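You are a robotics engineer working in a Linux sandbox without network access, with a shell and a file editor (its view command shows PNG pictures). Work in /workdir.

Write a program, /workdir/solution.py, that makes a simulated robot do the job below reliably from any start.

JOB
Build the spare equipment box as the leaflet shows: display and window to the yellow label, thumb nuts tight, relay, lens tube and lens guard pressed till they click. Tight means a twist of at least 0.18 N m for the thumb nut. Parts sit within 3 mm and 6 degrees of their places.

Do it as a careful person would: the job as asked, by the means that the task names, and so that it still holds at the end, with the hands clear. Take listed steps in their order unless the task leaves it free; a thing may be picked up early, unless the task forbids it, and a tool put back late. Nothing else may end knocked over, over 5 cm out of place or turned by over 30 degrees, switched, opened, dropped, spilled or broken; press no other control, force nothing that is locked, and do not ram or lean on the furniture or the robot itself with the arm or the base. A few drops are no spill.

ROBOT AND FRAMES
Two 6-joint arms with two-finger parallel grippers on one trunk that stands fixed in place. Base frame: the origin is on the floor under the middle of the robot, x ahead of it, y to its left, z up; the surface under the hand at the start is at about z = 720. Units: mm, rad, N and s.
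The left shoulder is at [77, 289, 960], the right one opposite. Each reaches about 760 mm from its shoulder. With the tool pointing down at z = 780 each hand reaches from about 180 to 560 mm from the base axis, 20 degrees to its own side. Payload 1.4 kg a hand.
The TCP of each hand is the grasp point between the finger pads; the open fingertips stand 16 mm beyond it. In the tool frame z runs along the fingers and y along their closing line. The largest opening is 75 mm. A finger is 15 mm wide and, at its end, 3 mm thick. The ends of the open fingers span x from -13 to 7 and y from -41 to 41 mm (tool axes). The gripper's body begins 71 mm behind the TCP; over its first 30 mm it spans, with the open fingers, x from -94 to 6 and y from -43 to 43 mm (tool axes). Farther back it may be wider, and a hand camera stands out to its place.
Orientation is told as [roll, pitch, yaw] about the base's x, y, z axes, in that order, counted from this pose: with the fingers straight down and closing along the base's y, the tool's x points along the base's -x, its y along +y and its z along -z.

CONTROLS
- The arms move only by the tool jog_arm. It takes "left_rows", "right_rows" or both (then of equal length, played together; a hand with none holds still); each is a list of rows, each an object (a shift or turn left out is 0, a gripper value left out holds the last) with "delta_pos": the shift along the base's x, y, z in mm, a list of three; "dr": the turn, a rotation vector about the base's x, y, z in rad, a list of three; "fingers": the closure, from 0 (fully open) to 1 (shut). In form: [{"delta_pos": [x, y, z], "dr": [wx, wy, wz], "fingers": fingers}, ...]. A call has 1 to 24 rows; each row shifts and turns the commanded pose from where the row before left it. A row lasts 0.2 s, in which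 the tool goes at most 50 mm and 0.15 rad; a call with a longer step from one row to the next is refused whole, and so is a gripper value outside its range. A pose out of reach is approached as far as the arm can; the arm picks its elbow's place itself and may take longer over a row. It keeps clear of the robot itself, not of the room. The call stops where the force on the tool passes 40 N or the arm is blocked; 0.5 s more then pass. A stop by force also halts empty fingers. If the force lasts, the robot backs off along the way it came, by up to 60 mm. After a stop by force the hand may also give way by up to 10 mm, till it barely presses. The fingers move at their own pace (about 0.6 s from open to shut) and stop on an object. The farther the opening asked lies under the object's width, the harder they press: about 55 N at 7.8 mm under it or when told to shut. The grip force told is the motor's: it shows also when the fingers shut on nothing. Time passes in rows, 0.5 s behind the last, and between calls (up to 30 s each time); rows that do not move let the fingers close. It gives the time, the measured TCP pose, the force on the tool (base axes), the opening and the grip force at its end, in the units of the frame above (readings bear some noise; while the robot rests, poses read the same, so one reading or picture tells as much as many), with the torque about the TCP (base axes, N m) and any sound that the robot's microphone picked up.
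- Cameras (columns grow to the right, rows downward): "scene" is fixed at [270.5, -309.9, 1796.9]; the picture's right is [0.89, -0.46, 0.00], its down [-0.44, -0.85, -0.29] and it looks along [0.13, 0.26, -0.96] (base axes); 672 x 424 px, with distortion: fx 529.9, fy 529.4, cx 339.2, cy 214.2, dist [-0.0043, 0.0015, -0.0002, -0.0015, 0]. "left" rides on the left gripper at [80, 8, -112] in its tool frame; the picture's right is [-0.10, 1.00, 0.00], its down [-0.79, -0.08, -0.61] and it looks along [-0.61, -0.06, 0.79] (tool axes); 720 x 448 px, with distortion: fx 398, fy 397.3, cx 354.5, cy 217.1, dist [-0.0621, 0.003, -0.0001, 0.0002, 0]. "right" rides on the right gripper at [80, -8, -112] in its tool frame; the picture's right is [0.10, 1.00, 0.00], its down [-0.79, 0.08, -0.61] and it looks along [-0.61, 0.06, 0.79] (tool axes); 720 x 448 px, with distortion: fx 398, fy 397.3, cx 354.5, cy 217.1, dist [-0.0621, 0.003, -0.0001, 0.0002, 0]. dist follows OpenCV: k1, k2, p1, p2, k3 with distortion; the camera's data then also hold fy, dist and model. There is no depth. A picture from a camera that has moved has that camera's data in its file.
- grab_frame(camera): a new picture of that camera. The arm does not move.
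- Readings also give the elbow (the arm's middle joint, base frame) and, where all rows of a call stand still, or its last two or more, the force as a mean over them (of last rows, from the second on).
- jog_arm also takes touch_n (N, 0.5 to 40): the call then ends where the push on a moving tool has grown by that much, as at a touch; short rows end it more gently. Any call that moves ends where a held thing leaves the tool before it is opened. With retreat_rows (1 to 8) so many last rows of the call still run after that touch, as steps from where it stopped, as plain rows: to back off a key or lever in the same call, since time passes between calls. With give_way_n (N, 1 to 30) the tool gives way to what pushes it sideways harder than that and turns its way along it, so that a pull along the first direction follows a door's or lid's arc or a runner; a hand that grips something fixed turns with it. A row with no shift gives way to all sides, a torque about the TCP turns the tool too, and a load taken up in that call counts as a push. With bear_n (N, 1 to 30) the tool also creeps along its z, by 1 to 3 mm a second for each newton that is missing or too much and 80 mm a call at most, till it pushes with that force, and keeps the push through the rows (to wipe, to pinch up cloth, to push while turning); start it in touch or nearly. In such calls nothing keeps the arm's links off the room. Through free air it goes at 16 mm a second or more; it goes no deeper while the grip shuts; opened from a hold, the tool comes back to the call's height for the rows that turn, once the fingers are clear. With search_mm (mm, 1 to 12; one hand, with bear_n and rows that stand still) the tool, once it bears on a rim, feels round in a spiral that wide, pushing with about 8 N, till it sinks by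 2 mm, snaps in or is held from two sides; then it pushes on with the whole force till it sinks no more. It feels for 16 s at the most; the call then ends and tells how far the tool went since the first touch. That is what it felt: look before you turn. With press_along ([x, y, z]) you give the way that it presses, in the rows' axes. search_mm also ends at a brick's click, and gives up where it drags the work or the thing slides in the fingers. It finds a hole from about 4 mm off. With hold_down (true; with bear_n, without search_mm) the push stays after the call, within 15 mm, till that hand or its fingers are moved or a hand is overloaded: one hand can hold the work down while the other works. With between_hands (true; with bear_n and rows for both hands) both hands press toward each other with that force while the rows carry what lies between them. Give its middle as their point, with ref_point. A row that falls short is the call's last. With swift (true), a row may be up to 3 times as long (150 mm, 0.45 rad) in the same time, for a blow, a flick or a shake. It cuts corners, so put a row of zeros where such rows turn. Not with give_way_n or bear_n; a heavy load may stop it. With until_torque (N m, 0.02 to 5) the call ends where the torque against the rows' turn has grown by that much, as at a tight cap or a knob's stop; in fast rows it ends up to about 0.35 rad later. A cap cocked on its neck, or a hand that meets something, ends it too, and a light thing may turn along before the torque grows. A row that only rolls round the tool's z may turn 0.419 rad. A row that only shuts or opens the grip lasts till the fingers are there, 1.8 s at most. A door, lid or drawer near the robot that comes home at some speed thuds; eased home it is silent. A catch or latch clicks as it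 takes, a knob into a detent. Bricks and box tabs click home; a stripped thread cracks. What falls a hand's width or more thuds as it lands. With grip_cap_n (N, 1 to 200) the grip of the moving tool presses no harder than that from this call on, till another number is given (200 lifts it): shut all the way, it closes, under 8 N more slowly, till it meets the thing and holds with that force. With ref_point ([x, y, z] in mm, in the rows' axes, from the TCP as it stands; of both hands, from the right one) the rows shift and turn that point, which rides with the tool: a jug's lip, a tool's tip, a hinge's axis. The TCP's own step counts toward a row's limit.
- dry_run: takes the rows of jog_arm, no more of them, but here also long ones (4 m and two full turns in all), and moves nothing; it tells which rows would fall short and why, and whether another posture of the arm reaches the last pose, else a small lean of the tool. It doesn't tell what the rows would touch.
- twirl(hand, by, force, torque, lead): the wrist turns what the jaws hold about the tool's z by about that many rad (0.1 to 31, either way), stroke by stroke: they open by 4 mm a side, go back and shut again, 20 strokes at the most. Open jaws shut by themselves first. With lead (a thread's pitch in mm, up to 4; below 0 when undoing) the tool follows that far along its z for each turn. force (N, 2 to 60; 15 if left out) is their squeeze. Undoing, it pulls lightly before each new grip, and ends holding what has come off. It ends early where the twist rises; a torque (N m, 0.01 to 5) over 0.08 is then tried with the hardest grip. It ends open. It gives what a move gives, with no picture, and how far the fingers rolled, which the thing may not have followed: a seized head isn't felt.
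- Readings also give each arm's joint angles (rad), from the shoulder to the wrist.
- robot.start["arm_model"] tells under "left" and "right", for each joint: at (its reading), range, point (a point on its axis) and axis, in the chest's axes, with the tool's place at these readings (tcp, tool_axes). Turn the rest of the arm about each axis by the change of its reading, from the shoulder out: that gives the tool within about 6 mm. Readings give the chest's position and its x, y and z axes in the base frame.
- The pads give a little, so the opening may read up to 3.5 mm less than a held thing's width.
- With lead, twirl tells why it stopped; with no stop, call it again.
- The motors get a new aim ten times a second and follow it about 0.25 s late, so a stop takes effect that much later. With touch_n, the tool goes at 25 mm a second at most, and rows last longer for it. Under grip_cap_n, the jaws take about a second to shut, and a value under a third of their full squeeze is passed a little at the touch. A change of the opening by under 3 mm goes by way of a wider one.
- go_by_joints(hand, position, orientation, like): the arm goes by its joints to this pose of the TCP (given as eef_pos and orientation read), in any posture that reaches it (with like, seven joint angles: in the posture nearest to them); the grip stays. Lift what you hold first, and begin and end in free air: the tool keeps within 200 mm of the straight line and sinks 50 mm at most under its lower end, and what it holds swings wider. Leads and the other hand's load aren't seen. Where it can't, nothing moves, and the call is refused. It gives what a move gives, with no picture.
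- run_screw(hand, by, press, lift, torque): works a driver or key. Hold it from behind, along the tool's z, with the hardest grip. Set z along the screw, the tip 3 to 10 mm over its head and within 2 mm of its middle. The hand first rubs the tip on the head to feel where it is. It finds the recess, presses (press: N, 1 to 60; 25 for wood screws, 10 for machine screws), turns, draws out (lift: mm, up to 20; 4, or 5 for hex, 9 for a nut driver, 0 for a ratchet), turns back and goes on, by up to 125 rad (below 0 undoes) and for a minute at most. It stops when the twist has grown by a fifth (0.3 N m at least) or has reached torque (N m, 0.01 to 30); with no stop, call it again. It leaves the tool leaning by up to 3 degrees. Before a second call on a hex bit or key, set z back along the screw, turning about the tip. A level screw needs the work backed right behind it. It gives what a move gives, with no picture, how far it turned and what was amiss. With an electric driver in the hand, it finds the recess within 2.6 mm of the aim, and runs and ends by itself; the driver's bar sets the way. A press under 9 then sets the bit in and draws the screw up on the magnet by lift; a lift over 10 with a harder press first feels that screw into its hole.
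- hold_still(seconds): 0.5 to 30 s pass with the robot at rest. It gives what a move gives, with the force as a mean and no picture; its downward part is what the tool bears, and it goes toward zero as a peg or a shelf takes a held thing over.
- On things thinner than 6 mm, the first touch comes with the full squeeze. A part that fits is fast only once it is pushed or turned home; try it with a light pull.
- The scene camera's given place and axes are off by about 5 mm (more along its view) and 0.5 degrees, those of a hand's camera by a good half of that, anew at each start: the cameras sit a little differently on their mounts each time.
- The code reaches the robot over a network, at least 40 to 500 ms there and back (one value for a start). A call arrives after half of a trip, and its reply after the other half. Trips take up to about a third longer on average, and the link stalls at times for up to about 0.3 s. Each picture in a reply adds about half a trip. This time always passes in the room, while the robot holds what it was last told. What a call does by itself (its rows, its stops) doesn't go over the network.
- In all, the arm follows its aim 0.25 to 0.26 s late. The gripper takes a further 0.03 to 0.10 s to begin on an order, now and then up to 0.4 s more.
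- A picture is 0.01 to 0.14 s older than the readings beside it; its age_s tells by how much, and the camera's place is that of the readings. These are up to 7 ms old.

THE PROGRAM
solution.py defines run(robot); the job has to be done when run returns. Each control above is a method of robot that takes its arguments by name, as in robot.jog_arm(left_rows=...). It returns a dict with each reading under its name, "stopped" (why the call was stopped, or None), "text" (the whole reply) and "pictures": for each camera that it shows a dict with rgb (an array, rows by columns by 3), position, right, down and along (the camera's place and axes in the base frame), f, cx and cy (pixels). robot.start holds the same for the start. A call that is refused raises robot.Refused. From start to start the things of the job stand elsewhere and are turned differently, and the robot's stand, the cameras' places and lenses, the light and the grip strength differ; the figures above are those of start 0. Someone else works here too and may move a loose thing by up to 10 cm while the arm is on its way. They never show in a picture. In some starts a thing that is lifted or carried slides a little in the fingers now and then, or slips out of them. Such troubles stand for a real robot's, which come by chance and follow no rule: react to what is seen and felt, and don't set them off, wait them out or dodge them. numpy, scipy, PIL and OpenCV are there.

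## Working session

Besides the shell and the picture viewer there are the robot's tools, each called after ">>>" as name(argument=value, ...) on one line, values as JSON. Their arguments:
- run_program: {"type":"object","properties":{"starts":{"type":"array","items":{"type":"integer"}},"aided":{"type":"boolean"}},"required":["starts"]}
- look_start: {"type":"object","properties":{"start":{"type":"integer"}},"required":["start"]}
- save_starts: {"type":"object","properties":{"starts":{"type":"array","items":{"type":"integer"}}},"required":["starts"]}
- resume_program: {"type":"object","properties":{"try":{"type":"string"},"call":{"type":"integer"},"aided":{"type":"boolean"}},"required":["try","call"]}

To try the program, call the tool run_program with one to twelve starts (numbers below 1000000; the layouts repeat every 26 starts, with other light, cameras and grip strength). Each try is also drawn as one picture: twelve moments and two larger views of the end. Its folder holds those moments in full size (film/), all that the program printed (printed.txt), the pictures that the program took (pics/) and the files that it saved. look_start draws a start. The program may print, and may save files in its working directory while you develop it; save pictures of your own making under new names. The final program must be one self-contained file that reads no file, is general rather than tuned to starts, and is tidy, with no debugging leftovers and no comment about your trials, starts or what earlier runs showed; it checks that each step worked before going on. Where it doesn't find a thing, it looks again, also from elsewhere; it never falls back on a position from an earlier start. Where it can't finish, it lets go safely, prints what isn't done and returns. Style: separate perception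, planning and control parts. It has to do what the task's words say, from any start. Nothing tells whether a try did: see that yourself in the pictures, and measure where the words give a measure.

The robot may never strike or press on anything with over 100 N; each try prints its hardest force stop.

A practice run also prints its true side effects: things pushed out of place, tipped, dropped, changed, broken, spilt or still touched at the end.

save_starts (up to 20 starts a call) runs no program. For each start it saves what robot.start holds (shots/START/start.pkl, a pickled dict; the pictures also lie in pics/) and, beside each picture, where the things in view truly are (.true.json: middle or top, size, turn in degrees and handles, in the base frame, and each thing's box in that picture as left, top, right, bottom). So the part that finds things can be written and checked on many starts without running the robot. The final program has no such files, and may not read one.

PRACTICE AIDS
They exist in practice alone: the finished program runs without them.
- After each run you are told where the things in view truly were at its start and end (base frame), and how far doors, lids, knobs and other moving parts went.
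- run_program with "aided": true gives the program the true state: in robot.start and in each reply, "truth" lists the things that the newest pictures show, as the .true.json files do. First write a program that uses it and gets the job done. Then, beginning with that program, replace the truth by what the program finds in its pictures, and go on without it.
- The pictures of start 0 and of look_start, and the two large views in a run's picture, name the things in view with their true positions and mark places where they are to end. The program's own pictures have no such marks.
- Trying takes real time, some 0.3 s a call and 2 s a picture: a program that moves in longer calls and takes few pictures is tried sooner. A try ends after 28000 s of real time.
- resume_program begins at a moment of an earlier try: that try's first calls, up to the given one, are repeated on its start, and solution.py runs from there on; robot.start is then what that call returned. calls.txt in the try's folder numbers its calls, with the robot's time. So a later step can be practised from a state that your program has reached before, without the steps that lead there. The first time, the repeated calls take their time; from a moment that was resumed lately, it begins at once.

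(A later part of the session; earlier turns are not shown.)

```bash
cd /workdir && cat src/r_builder.py dev/harness.py
```

```text
# ======================================================================================
# Control: taking and leaving parts
# ======================================================================================

PARK = (-0.9, 250, 980)


def told_mounts(start):
    return {side: tool_of(side, start).inv() @ Picture(start["pictures"][side], side).read for side in SIDES}


class Worker:
    """Both hands and what they know of the table."""

    def __init__(self, robot):
        self.belief = Belief(told_mounts(robot.start))
        self.hands = {side: Hand(robot, side, self.belief) for side in SIDES}
        self.clutter, self.table_colours = None, {}

    def one(self, kind):
        return self.belief.of_kind(kind)[0]

    def room(self, without=None):
        return Room(self.clutter, {thing: self.belief.pose(thing) for thing in self.belief.standing() if thing is not without})

    def travel(self, hand, goal, opening=None):
        for other in self.hands.values():
            if other is not hand and not other.parked:
                self.park(other)
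        self.cross(hand, goal, opening)

    def cross(self, hand, goal, opening=None):
        load = hand.load(hand.thing.shape.skin) if hand.thing else ()
        ends = plan_route(self.belief, self.room(), hand.side, hand.tool, goal, max(hand.opening, opening or 0), load)
        if ends is None:
            raise Trouble("there is no clear way for the arm")
        hand.travel(ends, goal, opening)

    def park(self, hand):
        self.cross(hand, polar_tool(hand.side, *PARK))
        hand.parked = True

    def look(self, hand, ignored=()):
        """Takes a picture and learns from it. Gives how well each standing part showed."""
        picture = hand.picture()
        picture.table = self.table_colours.get(hand.side)
        held = [(hand.thing.shape, picture.pose @ hand.seen_load)] if hand.thing else []
        scores = self.belief.observe(picture, held, ignored)
        if hand.thing:
            self.follow_load(hand, picture)
        return picture, scores

    def follow_load(self, hand, picture):
        pose, axes = picture.pose @ hand.seen_load, np.kron(np.eye(2), picture.tool.R)
        centre = picture.tool(PINCH)
        fit = fit_shape([picture], hand.thing.shape, pose, axes @ freedom_of((0.3, 0.3, 0.3), (0.2, 0.5, 0.2)), centre=centre, search=False)
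        hand.seen_load = picture.pose.inv() @ fit.pose
        return fit

    def seek(self, thing, radius):
        """Looks for a part round the place where it was, from several sides if need be."""
        old, pictures = self.belief.pose(thing), []
        grid = Grid(old.p[:2] - radius - thing.shape.radius, old.p[:2] + radius + thing.shape.radius)
        for side, tool in viewpoints(self.belief, old.p)[:4]:
            self.travel(self.hands[side], tool)
            pictures.append(self.look(self.hands[side], [thing])[0])
            others = self.belief.placed([t for t in self.belief.standing() if t is not thing])
            fits = find(pictures, thing.kind, grid, others)
            if fits and fits[0].score > 0.45:
                turn = wrap(fits[0].pose.yaw - old.yaw, np.pi) if thing.kind == "bracket" else fits[0].pose.yaw - old.yaw
                self.belief.put(thing, upright(*fits[0].pose.p, old.yaw + turn))
                self.belief.observe(pictures[-1])
                return
        raise Trouble(f"the {thing.kind} is not to be found")

    def grip_pose(self, thing, grip, planned):
        pose = self.belief.pose(thing)
        turn = 0.0 if grip.hold.across is None else wrap(pose.yaw - planned.yaw)
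        return grip_tool(grip.hold, pose, grip.heading + turn, grip.tilt)

    def reach_for(self, thing, grip):
        """Brings the open fingers round a part, looking on the way."""
        hand, planned = self.hands[grip.side], self.belief.pose(thing)
        above = thing.shape.height - grip.hold.floor + 4
        self.travel(hand, lifted(self.belief, hand.side, grip.tool, grip.tool.p[2] + above + 30), grip.opening)
        for height in (above, 0):
            _, scores = self.look(hand)
            if scores.get(thing, (0, 0))[0] < 0.3:
                raise Missing(thing)
            hand.move(self.grip_pose(thing, grip, planned).raised(height))
        return hand

    def pick(self, thing, grip):
        hand = self.reach_for(thing, grip)
        self.look(hand)
        hand.set_fingers(0)
        if abs(hand.opening - grip.hold.width + 1) > 4:
            raise Trouble(f"the fingers missed the {thing.kind}")
        self.belief.loosen([thing], 1.5, 1.5)
        picture, _ = self.look(hand)
        hand.thing, hand.seen_load, thing.where = thing, picture.pose.inv() @ self.belief.pose(thing), "held"
        hand.move(hand.tool.raised(20))
        return hand

    def release(self, hand, opening, where):
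        thing, pose = hand.thing, hand.tool @ hand.load
        hand.set_fingers(opening)
        hand.thing = None
        return thing, pose

    def tool_for(self, hand, pose):
        return pose @ hand.load.inv()

    def put_down(self, move):
        hand = self.hands[move.pick.side]
        self.travel(hand, self.tool_for(hand, move.pose.raised(20)))
        self.look(hand)
        hand.move(self.tool_for(hand, move.pose.raised(3)))
        hand.move(self.tool_for(hand, move.pose.raised(-1.5)), SLOW)
        thing, pose = self.release(hand, move.place.opening, "table")
        self.belief.put(thing, upright(*pose.p[:2], yaw=pose.yaw))
        hand.move(hand.tool.raised(thing.shape.height - move.pick.hold.floor + 15))
        self.look(hand)

    def carry(self, move):
        self.pick(move.thing, move.pick)
        self.put_down(move)

    def clear_away(self, thing, reserved=()):
        room = self.room(thing)
        grips = grips_at(self.belief, room, thing, self.belief.pose(thing))
        move = table_move(self.belief, room, thing, grips, reserved=reserved)
        if move:
            self.carry(move)
        elif grips and grips[0].blockers:
            self.clear_away(next(iter(grips[0].blockers)), reserved)
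        else:
            raise Trouble(f"the {thing.kind} can't be moved")

    def draw_bracket(self):
        bracket = self.one("bracket")
        for _ in range(5):
            drag = plan_drag(self.belief, self.room(bracket), bracket)
            if drag is None:
                return
            for thing in sorted(drag.blockers, key=lambda t: self.belief.pose(t).p[0]):
                self.clear_away(thing, drag.swept())
            self.pull(bracket, drag)

    def pull(self, bracket, drag):
        hand = self.reach_for(bracket, drag.grips[0])
        hand.set_fingers(0, grip_cap_n=18)
        readings = [hand.command]
        for grip in drag.grips[1:]:
            goal = hand.reading_for(grip.tool)
            readings += [between(readings[-1], goal, share) for share in (0.5, 1)]
        if not hand.play(eased(hand.side, readings))["stopped"]:
            behind = np.clip((readings[-1].p - hand.read.p) * (1, 1, 0), -25, 25)
            hand.play([hand.command.shifted(behind * share) for share in (0.25, 0.5, 0.75, 1)])
        hand.move(hand.tool, SLOW)
        hand.set_fingers(drag.grips[-1].opening, grip_cap_n=200)
        stud, pose = np.array([*drag.grips[0].hold.at, 0]), drag.poses[-1]
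        pose = pose.shifted((hand.tool(PINCH) - pose(stud)) * (1, 1, 0))
        self.belief.put(bracket, pose)
        hand.move(hand.tool.raised(90))
        self.seek(bracket, 50)


# ---------------------------------------------------------------- dev harness
import pickle, io, base64, time, traceback, sys, zlib, os
np.set_printoptions(precision=1,suppress=True,linewidth=200)
NAMES={'stud bracket':'bracket','damper':'damper','spacer sleeve':'sleeve','carrier plate':'plate','spare gauge':'gauge','backup cell':'cell','drier cartridge':'drier','hood':'hood','thumb nut':'nut','relay':'relay','lens tube':'tube','lens guard':'guard'}
class D: calls=0; t=0; truth=[]; out=None; npic=0; t0=time.time(); depth=0; worker=None; last=None; pics=[]
def note(*a):
    if D.out is None: D.out=open('log.txt','w')
    print(f'[{D.calls} {D.t:.0f}s]'+' '*D.depth,*a,file=D.out,flush=True)
def short(x):
    if isinstance(x,np.floating): x=float(x)
    if isinstance(x,Pose): return f'P({x.p.round(1)} y{np.degrees(x.yaw):.0f})'
    if isinstance(x,Thing): return f'{x.kind}#{x.slot.start//3-16}'
    if isinstance(x,Hand): return x.side
    if isinstance(x,Grip): return f'G({x.side} w{x.hold.width} t{np.degrees(x.tilt):.0f} h{np.degrees(x.heading):.0f} o{x.opening:.0f} c{x.cost:.1f} at{x.tool.p.round()} {[short(b) for b in x.blockers] or ""})'
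    if isinstance(x,Move): return f'M({short(x.thing)} {short(x.pick)} -> {short(x.pose)} h{np.degrees(x.place.heading):.0f})'
    if isinstance(x,Drag): return f'Drag({short(x.poses[0])}->{short(x.poses[-1])} {short(x.grips[0])} {[short(b) for b in x.blockers]} c{x.cost:.1f})'
    if isinstance(x,Fit): return f'Fit({short(x.pose)} {x.score:.2f} {x.count})'
    if isinstance(x,Seat): return f'Seat({x.kind} {x.at})'
    if isinstance(x,np.ndarray) and x.ndim==1: return str(x.round(1))
    if isinstance(x,float): return f'{x:.2f}'
    if isinstance(x,(list,tuple,set)): return '['+' '.join(short(v) for v in list(x)[:6])+']' if not (len(x) and isinstance(list(x)[0],np.ndarray) and list(x)[0].ndim>1) else '[..]'
    if isinstance(x,dict): return '{'+' '.join(f'{short(k)}:{short(v)}' for k,v in x.items())+'}' if 'text' not in x else 'reply'
    if isinstance(x,Picture): return 'pic'
    return str(x)[:90]
class Spy:
    def __init__(s,robot): s.robot=robot; s.start=robot.start; s.Refused=robot.Refused
    def __getattr__(s,name):
        def call(**k):
            o=getattr(s.robot,name)(**k); D.calls+=1; D.t=o.get('t',D.t)
            if o.get('truth'): D.truth=o['truth']
            if name=='grab_frame': D.npic+=1; return o
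            D.last=o
            side=k.get('hand') or ('left' if 'left_rows' in k else 'right'); rows=k.get(side+'_rows',[])
            extra=[l for l in o['text'].split('\n') if not l.startswith(('left_','right_','chest','t:','truth')) and 'joints allow' not in l]
            note('  ~',name[:5],side[0],len(rows),np.sum([r['delta_pos'] for r in rows],0) if rows else '',{a:(np.round(b,2) if not isinstance(b,str) else b) for a,b in k.items() if 'rows' not in a and a!='hand'} or '',
                 'at',o[side+'_eef_pos'],'F',o[side+'_ft_force'],'op',o[side+'_opening'],o['stopped'] or '',' | '.join(extra)[:500])
            return o
        return call
def trace(cls,*names,result=False):
    for name in names:
        def wrap_(f,name=name):
            def g(self,*a,**k):
                note(name,*[short(x) for x in a],*[f'{n}={short(x)}' for n,x in k.items()]); D.depth+=1
                try:
                    r=f(self,*a,**k)
                    if result: note('->',short(r))
                    return r
                except Trouble as e: note('TROUBLE',e); raise
                finally: D.depth-=1
            return g
        if hasattr(cls,name): setattr(cls,name,wrap_(getattr(cls,name)))
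def overlay(P,placed,col=(0,0,255),im=None):
    if im is None:
        im=cv2.convertScaleAbs(P.rgb[...,::-1].copy(),alpha=1.3)
        im[cv2.morphologyEx(P.free,cv2.MORPH_GRADIENT,np.ones((2,2),np.uint8))>0]=(255,128,0)
    if placed:
        for u in expected_edges(P,placed,spacing=5).pixels: cv2.circle(im,(int(u[0]*16),int(u[1]*16)),9,col,-1,cv2.LINE_AA,4)
    return im
def true_of(thing,B):
    p=B.pose(thing).p; c=[t for t in D.truth if NAMES.get(t['name'])==thing.kind]
    return min(c,key=lambda t:norm(np.array(t['centre'][:2])-p[:2])) if c else None
def patch_look(W):
    f=W.look
    def look(self,hand,*a,**k):
        P,sc=r=f(self,hand,*a,**k); B=self.belief
        placed=B.placed([t for t in B.standing() if in_view(P,t.shape,B.pose(t))])
        if hand.thing: placed.append((hand.thing.shape,P.pose@hand.seen_load))
        os.makedirs('ov',exist_ok=True); cv2.imwrite(f'ov/{D.calls:04d}.jpg',overlay(P,placed),[1,85])
        with open('looks.pkl','ab') as o: o.write(dumps(dict(call=D.calls,side=hand.side,rgb=cv2.imencode('.png',P.rgb)[1],lens=(P.focal,P.centre,P.dist),read=P.read,pose=P.pose,tool=P.tool,joints=P.joints,opening=P.opening,mean=B.mean.copy(),mount=B.mount(hand.side),
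              things=[(t.kind,t.where,B.pose(t)) for t in B.things],held=hand.thing and (hand.thing.kind,hand.seen_load),truth=D.truth,table=P.table)))
        near=sorted(sc,key=lambda t:norm(B.pose(t).p-hand.tool.p))[:4]
        def err(t):
            tr=true_of(t,B); return '' if tr is None else str((B.pose(t).p[:2]-tr['centre'][:2]).round(1))
        note('  look',' '.join(f'{short(t)}:{sc[t][0]:.2f}/{sc[t][1]}{err(t)}' for t in near),'| low:',' '.join(f'{short(t)}:{v[0]:.2f}/{v[1]}' for t,v in sc.items() if v[0]<0.35 and v[1]>15 and t not in near),'tool',hand.tool.p)
        if hand.thing:
            hp=hand.tool@hand.load; c=[t for t in D.truth if NAMES.get(t['name'])==hand.thing.kind]; tr=min(c,key=lambda t:norm(np.array(t['centre'][:2])-hp.p[:2])) if c else None
            if tr: note('  held',short(hp),'true',tr['centre'][:2],tr['foot_top_z'],'yaw',tr['yaw'],'tilt',tr['tilt'],[(t['centre'][:2],t['yaw']) for t in D.truth if t['name']=='stud bracket'])
        return r
    W.look=look
class Pk(pickle.Pickler):
    def persistent_id(s,o):
        if isinstance(o,Spy): return 'robot'
        if isinstance(o,type) and globals().get(o.__name__) is o and o.__module__==Pose.__module__: return o.__name__
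        if isinstance(o,Shape): return 'shape:'+[k for k,v in SHAPES.items() if v is o][0]
def dumps(x):
    b=io.BytesIO(); Pk(b).dump(x); return b.getvalue()
def load_from(f,robot=None):
    u=pickle.Unpickler(f); u.persistent_load=lambda n: robot if n=='robot' else SHAPES[n[6:]] if n.startswith('shape:') else globals()[n]; return u.load()
def checkpoint(W,tag):
    os.makedirs('ck',exist_ok=True); open(f'ck/{D.calls:04d}_{tag}.z','wb').write(zlib.compress(dumps((W,D.calls)))); note('CHECKPOINT',tag,f'real {time.time()-D.t0:.0f}s cpu {time.process_time():.0f}s pics {D.npic}')
def restore(robot):
    W,D.calls=load_from(io.BytesIO(zlib.decompress(base64.b64decode(RESUME))),robot); return W
```

```bash
cd /workdir && tail -n +331 runs/021_start28/log.txt | cut -c1-260; cat src/c_parts.py src/n_leaflet.py
```

```text
[328 676s]     look plate#5:0.76/358[-0.   0.1] bracket#0:0.52/127[0.2 0.2] drier#9:0.84/57[-0.1  0.1] | low:  tool [329.8  19.9 801.7]
[328 676s]     held P([330.3  20.6 764.9] y131) true [330.0, 19.0] [760.0, 804.0] yaw 130.0 tilt 1 [([310.0, 2.0], 131.0)]
[328 676s]   miss right Seat(gauge (0.0, -26.0, 4.4))
[328 676s]    -> [ 0.7  0.5  5.5 -0.3]
[328 676s]  lower right Seat(gauge (0.0, -26.0, 4.4)) -4
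[329 678s]     ~ jog_a r 4 [ 0.   0.1 -4.9]  at [320.3, 39.4, 807.4] F [-1.3, -0.1, 9.8] op 39.5  
[329 678s]   -> 4.00
[330 678s]    look plate#5:0.75/361[ 0.3 -0. ] bracket#0:0.53/136[0.6 0.1] drier#9:0.84/57[-0.1  0.1] | low:  tool [329.6  20.3 800.9]
[330 678s]    held P([330.3  20.8 764.4] y131) true [329.0, 20.0] [760.0, 803.0] yaw 130.0 tilt 0 [([310.0, 2.0], 131.0)]
[330 678s]  miss right Seat(gauge (0.0, -26.0, 4.4))
[330 678s]   -> [ 0.3  0.8  5.  -0.1]
[331 680s]    ~ jog_a r 2 [0. 0. 0.]  at [320.0, 39.6, 804.7] F [-1.7, -2.1, 1.2] op 49.3  
[332 682s]    ~ jog_a r 4 [ 0.5 -0.2 40.6]  at [320.5, 39.0, 842.7] F [0.9, 1.8, -2.0] op 49.3  
[333 682s]    look gauge#6:0.73/151[ 0.5 -0.2] plate#5:0.82/364[0.3 0. ] bracket#0:0.56/130[0.6 0.1] drier#9:0.85/52[-0.   0.1] | low:  tool [329.6  19.9 834.5]
[333 682s] CHECKPOINT 6gauge real 600s cpu 31s pics 70
[333 682s] fit Seat(relay (-31.0, 29.3, 4.4))
[333 682s]  bring Seat(relay (-31.0, 29.3, 4.4))
[333 682s]   TROUBLE no relay is at hand
[333 682s]  TROUBLE no relay is at hand
[333 682s] Traceback (most recent call last):
  File "solution.py", line 2080, in run
    W.insist(W.fit,seat); W.done+=1; checkpoint(W,f'{W.done}{seat.kind}')
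    ~~~~~~~~^^^^^^^^^^^^
  File "solution.py", line 1916, in insist
    return step(*arguments)
  File "solution.py", line 1996, in g
    r=f(self,*a,**k)
  File "solution.py", line 1921, in fit
    move = self.bring(seat)
  File "solution.py", line 1996, in g
    r=f(self,*a,**k)
  File "solution.py", line 1857, in bring
    raise Trouble(f"no {seat.kind} is at hand")
<run_path>.Trouble: no relay is at hand

# ======================================================================================
# Geometry: the gripper and the parts
# ======================================================================================

CAMERA_AT = {"left": (80.0, 8.0, -112.0), "right": (80.0, -8.0, -112.0)}
FULL_OPENING = 75.0
FINGER_TIP = 16.0
# Sections of a finger along the tool's z: z, its far side in x, its thickness.
FINGER = np.array([[16, -6, 2.2], [8, -13, 3.2], [0, -20, 4.3], [-12, -32, 6.7], [-30, -50, 14.7],
                   [-50, -85, 24], [-66, -94, 24]], float)
FINGER_FRONT = 7.0


def finger_pieces(opening):
    """The corners of the convex pieces that make up both fingers, in the tool's frame."""
    for side, (a, b) in itertools.product((-1, 1), zip(FINGER, FINGER[1:])):
        yield np.array([(x, side * (opening / 2 + y), z) for z, far, thick in (a, b)
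                        for x in (FINGER_FRONT, far) for y in (0, thick)])


STUDS = [(58.0 * i, 40.0 * j) for j in (1, -1) for i in (-1, 1)]
GAUGE_SEAT, RELAY_SEAT, CELL_SEAT, DRIER_SEAT = (0.0, -26.0), (-31.0, 29.3), (3.0, 29.3), (33.0, 29.3)
HOOD_HANDLE_Y = 21.4

SHAPES = {
    "damper": Shape([Cylinder(9.9, 0, 14.7)], [Ring(3.4, 14.7)]),
    "sleeve": Shape([Cylinder(6.9, 0, 45.6)], [Ring(3.4, 45.6)]),
    "nut": Shape([Cylinder(12.4, 4.5, 13.9), Cylinder(6, 0, 4.5, rims="")], [Ring(3.2, 13.9)]),
    "cell": Shape([Cylinder(6.8, 0, 31.1), Cylinder(2.3, 31.1, 32.7, rims="top")]),
    "drier": Shape([Cylinder(8.8, 0, 32.8)]),
    "relay": Shape([centred_box(23.1, 17.3, 0, 30.1)]),
    "tube": Shape([Cylinder(7.8, 0, 23.8)], [Ring(5.0, 23.8)]),
    "guard": Shape([Cylinder(12.9, 0, 13.2)], [Ring(4.8, 13.2)]),
    "gauge": Shape([centred_box(69.3, 38.7, 0, 35.4), Cylinder(4.7, 35.4, 41.5)]),
    "plate": Shape([centred_box(139.8, 103.8, 0, 4.4, rims="top bottom"),
                    centred_box(77, 46.7, 4.4, 13.4, *GAUGE_SEAT), centred_box(30.7, 24.6, 4.4, 13.1, *RELAY_SEAT),
                    Cylinder(9.8, 4.4, 14.6, *CELL_SEAT), Cylinder(11.7, 4.4, 14.6, *DRIER_SEAT)],
                   [Ring(3.5, 4.4, x, y) for x, y in STUDS]
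                   + [Ring(7.2, 14.6, *CELL_SEAT), Ring(9.2, 14.6, *DRIER_SEAT)]),
    "bracket": Shape([centred_box(199.6, 104.7, 1.5, 19.3, rims="top")]
                     + [Cylinder(2.6, 19.3, 101.6, x, y) for x, y in STUDS]),
    "hood": Shape([centred_box(147.2, 112.3, 0, 49.6, rims="top"), centred_box(43.6, 14.6, 49.6, 66.9, 0, HOOD_HANDLE_Y)],
                  [Ring(3.9, 49.6, x, y) for x, y in STUDS] + [Ring(9.2, 49.6, *GAUGE_SEAT)]),
}

# ======================================================================================
# Planning: the leaflet
# ======================================================================================

@dataclass(frozen=True)
class Seat:
    """A part's place on another one, how far above it the two first meet, and how it is made fast."""
    kind: str
    base: str
    at: tuple
    entry: float
    finish: str = "rest"


LEAFLET = [
    [Seat("damper", "bracket", (x, y, 20.0), 82.0) for x, y in STUDS],
    [Seat("plate", "bracket", (0.0, 0.0, 35.0), 67.0)],
    [Seat("gauge", "plate", (*GAUGE_SEAT, 4.4), 9.0)],
    [Seat("relay", "plate", (*RELAY_SEAT, 4.4), 9.0, "click")],
    [Seat("cell", "plate", (*CELL_SEAT, 4.4), 10.0)],
    [Seat("drier", "plate", (*DRIER_SEAT, 4.4), 10.0)],
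    [Seat("tube", "gauge", (0.0, 0.0, 35.4), 6.5, "click")],
    [Seat("sleeve", "bracket", (x, y, 39.5), 62.5) for x, y in STUDS],
    [Seat("hood", "bracket", (0.0, 0.0, 38.9), 16.5)],
    [Seat("nut", "bracket", (x, y, 88.5), 13.5, "screw") for x, y in STUDS],
    [Seat("guard", "tube", (0.0, 0.0, 14.4), 9.5, "click")],
]


def seat_pose(belief, seat):
    return belief.pose(belief.of_kind(seat.base)[0]) @ Pose(seat.at)


def nearest_fit(kind, pose, yaw):
    """Of all turns in which the part sits right at this pose, the one nearest to yaw."""
    turn = 0.0 if kind in ORIENTED else yaw - pose.yaw
    return pose @ Pose(R=rot_z(turn - wrap(turn, np.pi) if kind == "relay" else turn))
```

View /workdir/runs/021_start28/ov/0320.jpg

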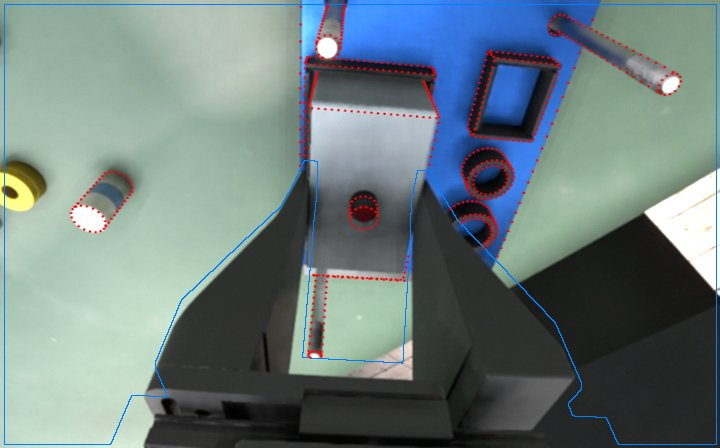

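```bash
cd /workdir && cat dev/mont.py && python -c "
import cv2,numpy as np
ims=[cv2.imread(f'runs/021_start28/ov/{n:04d}.jpg') for n in (305,309,311,316)]
cv2.imwrite('/tmp/a.png',np.vstack([np.hstack(ims[:2]),np.hstack(ims[2:])]))"; cat src/f_belief.py
```

```text
import sys,cv2,numpy as np
def mont(files,out,cols=2,scale=1.0):
    ims=[cv2.imread(f) if isinstance(f,str) else f for f in files]
    h=max(i.shape[0] for i in ims); w=max(i.shape[1] for i in ims)
    rows=(len(ims)+cols-1)//cols
    M=np.zeros((rows*h,cols*w,3),np.uint8)
    for k,i in enumerate(ims):
        M[k//cols*h:k//cols*h+i.shape[0],k%cols*w:k%cols*w+i.shape[1]]=i
    if scale!=1: M=cv2.resize(M,None,fx=scale,fy=scale,interpolation=cv2.INTER_AREA if scale<1 else cv2.INTER_CUBIC)
    cv2.imwrite(out,M)
if __name__=='__main__':
    mont(sys.argv[4:],sys.argv[1],int(sys.argv[2]),float(sys.argv[3]))
# ======================================================================================
# Perception: what is believed about the hands and the parts
# ======================================================================================

COUNTS = {"bracket": 1, "damper": 4, "plate": 1, "gauge": 1, "relay": 1, "cell": 1, "drier": 1, "tube": 1,
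          "sleeve": 4, "hood": 1, "nut": 4, "guard": 1}
# How the joints give under the arm's weight: the turn at a middle posture, and its change with the posture.
SAG, SAG_POSTURE = np.radians([0, 0.58, -0.27, 1.15, 0, 0]), np.array([0, 0.8, 1.1, 1.0, 0, 0])
SAG_RATE = np.array([0, 0.0042, -0.0033, -0.0088, -0.0125, 0])
# The readings are zeroed near this tool pose; that shifts and tips each arm's frame.
ZEROED_AT, FRAME_TWIST = (0.0, 390.0, 780.0), np.array([4.5, 0, 0.6, 0, -0.0143, 0])
OFFSET_SPREAD = np.radians([0.5, 0.45, 0.35, 2.2, 1.7, 2.2])
MOUNT_SPREAD = np.array([2.5, 2.0, 2.5, 0.004, 0.004, 0.007])
DRIFT_SPREAD = np.radians([0.13, 0.12, 0.15, 0.2, 0.12, 0.1])
STRETCHED_SPREAD = np.radians([0, 0.3, 0.5, 0.4, 0, 0])
FRAME_SPREAD = np.array([1.3, 1.3, 1.2, 0.003, 0.006, 0.001])


@dataclass(eq=False)
class Thing:
    """One part. `where` is "lost", "table", "held" or "built"; `slot` points into the belief."""
    kind: str
    slot: slice
    z: float = TABLE_Z
    where: str = "lost"

    @property
    def shape(self):
        return SHAPES[self.kind]


class Belief:
    """A Kalman filter over each hand's errors and each part's place and turn.

    A hand has lasting joint offsets, a twist of its camera on the mount, a drift of the joints that
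    changes with the posture, and a twist of the whole arm's frame."""

    def __init__(self, told_mounts):
        self.told_mounts = told_mounts
        self.hands = {side: slice(24 * n, 24 * n + 24) for n, side in enumerate(SIDES)}
        kinds = [kind for kind, count in COUNTS.items() for _ in range(count)]
        self.things = [Thing(kind, slice(48 + 3 * n, 51 + 3 * n)) for n, kind in enumerate(kinds)]
        spread = np.concatenate([OFFSET_SPREAD, MOUNT_SPREAD, DRIFT_SPREAD, FRAME_SPREAD] * 2 + [np.ones(3 * len(kinds))])
        self.mean, root = 0 * spread, np.diag(spread)
        self.last_joints = {side: np.zeros(6) for side in SIDES}
        self.zeroed = {side: polar_tool(side, *ZEROED_AT) for side in SIDES}
        for side, tool in self.zeroed.items():
            hand = self.hands[side]
            root[hand, hand][18:21, :6] = -joint_twists(side, inverse(side, tool), tool.p)[:3] * OFFSET_SPREAD
        self.cov = root @ root.T

    def errors(self, side):
        """The hand's joint offsets, mount twist, drift and frame twist."""
        return self.mean[self.hands[side]].reshape(4, 6)

    def offsets(self, side, joints):
        return SAG + SAG_RATE * (joints - SAG_POSTURE) + self.errors(side)[0] + self.errors(side)[2]

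    def frame(self, side):
        return Pose().moved(FRAME_TWIST + self.errors(side)[3], self.zeroed[side].p)

    def mount(self, side):
        return self.told_mounts[side].moved(self.errors(side)[1], self.told_mounts[side].p)

    def true_tool(self, side, read, joints):
        return self.frame(side) @ forward(side, joints + self.offsets(side, joints)) @ forward(side, joints).inv() @ read

    def joints_at(self, side, tool):
        """The true joint angles and their readings when the hand truly has this pose, or None."""
        q = inverse(side, self.frame(side).inv() @ tool)
        return None if q is None else (q, q - self.offsets(side, q - self.offsets(side, q)))

    def aim(self, picture):
        """Sets the picture's camera where it is believed to have been."""
        side = picture.camera
        picture.tool = self.true_tool(side, picture.read @ self.told_mounts[side].inv(), picture.joints)
        picture.pose = picture.tool @ self.mount(side)

    def of_kind(self, kind):
        return [thing for thing in self.things if thing.kind == kind]

    def standing(self):
        return [thing for thing in self.things if thing.where in ("table", "built")]

    def pose(self, thing):
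        x, y, yaw = self.mean[thing.slot]
        return upright(x, y, thing.z, yaw)

    def placed(self, things):
        return [(thing.shape, self.pose(thing)) for thing in things]

    def put(self, thing, pose, where="table", shift=2.0, turn=1.5):
        """Starts a part afresh at a pose that is known to `shift` mm and `turn` degrees."""
        thing.z, thing.where = pose.p[2], where
        self.mean[thing.slot] = *pose.p[:2], pose.yaw
        self.cov[thing.slot] = self.cov[:, thing.slot] = 0
        self.cov[thing.slot, thing.slot] = np.diag([shift, shift, np.radians(turn)]) ** 2

    def loosen(self, things, shift, turn):
        """Allows that these parts have moved as one."""
        centre, rates = self.pose(things[0]).p, np.zeros((len(self.mean), 3))
        for thing in things:
            x, y, _ = self.pose(thing).p - centre
            rates[thing.slot] = np.array([[1, 0, -y], [0, 1, x], [0, 0, 1]]) * (shift, shift, np.radians(turn))
        self.cov += rates @ rates.T

    def note_joints(self, side, joints):
        """The drift fades as the posture changes; the first joint's play changes at the least move."""
        change = np.abs(joints - self.last_joints[side])
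        self.last_joints[side] = joints
        keep = np.full(6, np.exp(-change.sum() / 1.5 - 0.02))
        keep[0] = min(keep[0], max(1 - change[0] / 0.02, 0.6 * keep[0]))
        drift = np.arange(len(self.mean))[self.hands[side]][12:18]
        self.mean[drift] *= keep
        self.cov[drift] *= keep[:, None]
        self.cov[:, drift] *= keep
        spread = DRIFT_SPREAD + STRETCHED_SPREAD * np.clip((EASY_ELBOW + 0.15 - joints[2]) / 0.3, 0, 1)
        self.cov[drift, drift] += (1 - keep ** 2) * spread ** 2

    def shake(self, side, times):
        """Allows that the hand lies farther from where it is believed than it mostly does."""
        drift = np.arange(len(self.mean))[self.hands[side]][12:18]
        self.cov[drift, drift] += (times * DRIFT_SPREAD) ** 2

    def camera_rates(self, picture):
        """How the camera's twist about its lens depends on the state: an array 6 x n."""
        side = picture.camera
        joints = joint_twists(side, picture.joints + self.offsets(side, picture.joints), picture.pose.p)
        frame, rates = np.eye(6), np.zeros((6, len(self.mean)))
        frame[:3, 3:] = np.cross(np.eye(3), picture.pose.p - self.zeroed[side].p).T
        rates[:, self.hands[side]] = np.hstack([joints, np.kron(np.eye(2), picture.tool.R), joints, frame])
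        return rates

    def edge_rates(self, picture, edges, things):
        """How the pixels of edges depend on the state: an array n x 2 x state."""
        rates = -pixel_rates(picture, edges.points, picture.pose.p) @ self.camera_rates(picture)
        for number, thing in enumerate(things):
            own = edges.group // 1000 == number
            rates[own, :, thing.slot] = pixel_rates(picture, edges.points[own], self.pose(thing).p)[..., [0, 1, 5]]
        return rates

    def observe(self, picture, blockers=(), ignored=()):
        """Fits all standing parts to the picture's edges. Gives each seen part's (score, edge count)."""
        self.aim(picture)
        things = [t for t in self.standing() if t not in ignored and in_view(picture, t.shape, self.pose(t))]
        blockers = [*blockers, *self.placed([t for t in self.standing() if t not in things])]
        start, root = self.mean.copy(), np.linalg.cholesky(self.cov + 1e-12 * np.eye(len(self.cov)))
        size, scores, trusted = len(start), {}, np.ones(len(things))
        total = np.zeros(size + 3 * len(things))
        for stage in ("search", "rough", "fine", "fine") if things else ():
            edges = expected_edges(picture, self.placed(things), blockers)
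            if len(edges) < 8:
                self.mean = start
                break
            rates, owner = self.edge_rates(picture, edges, things) @ root, edges.group // 1000
            if stage == "search":
                total[:size] = search_edges(picture, edges, rates)
            else:
                across = np.hstack([(edges.normals[:, :, None] * rates).sum(1), model_slack(edges, len(things))])
                reach, widths = EDGE_STAGES[stage]
                offsets, weights = edge_candidates(picture, edges, reach)
                total[size:] = 0
                step, share, information = settle(across, offsets, weights * trusted[owner, None], 0 * total, widths, total)
                total += step
                share = agreement(across @ step, offsets, weights, widths[-1])
                scores = {t: (float(share[owner == n].mean()), int((owner == n).sum()))
                          for n, t in enumerate(things) if (owner == n).any()}
                trusted = np.array([np.clip((scores.get(t, (0,))[0] - 0.2) / 0.2, 0.001, 1) for t in things])
            self.mean = start + root @ total[:size]
            self.aim(picture)
        else:
            if things:
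                self.cov = root @ np.linalg.inv(information)[:size, :size] @ root.T
        self.aim(picture)
        return scores


def model_slack(edges, count, pixels=0.3):
    """Lets each part's edges shift and swell a little in each picture, since no model is exact."""
    slack = np.zeros((len(edges), count, 3))
    for number in range(count):
        own = edges.group // 1000 == number
        if own.any():
            outward = unit(edges.pixels[own] - edges.pixels[own].mean(0))
            slack[own, number] = pixels * np.column_stack([edges.normals[own], (edges.normals[own] * outward).sum(1)])
    return slack.reshape(len(edges), -1)


def in_view(picture, shape, pose):
    middle = picture.pose.inv()(pose(shape.middle))
    if middle[2] < 30:
        return False
    margin = shape.reach / middle[2] * picture.focal[0]
    pixel = picture.pixels(middle)
    return bool((pixel > -margin).all() and (pixel < np.array(picture.free.shape[::-1]) + margin).all())
```

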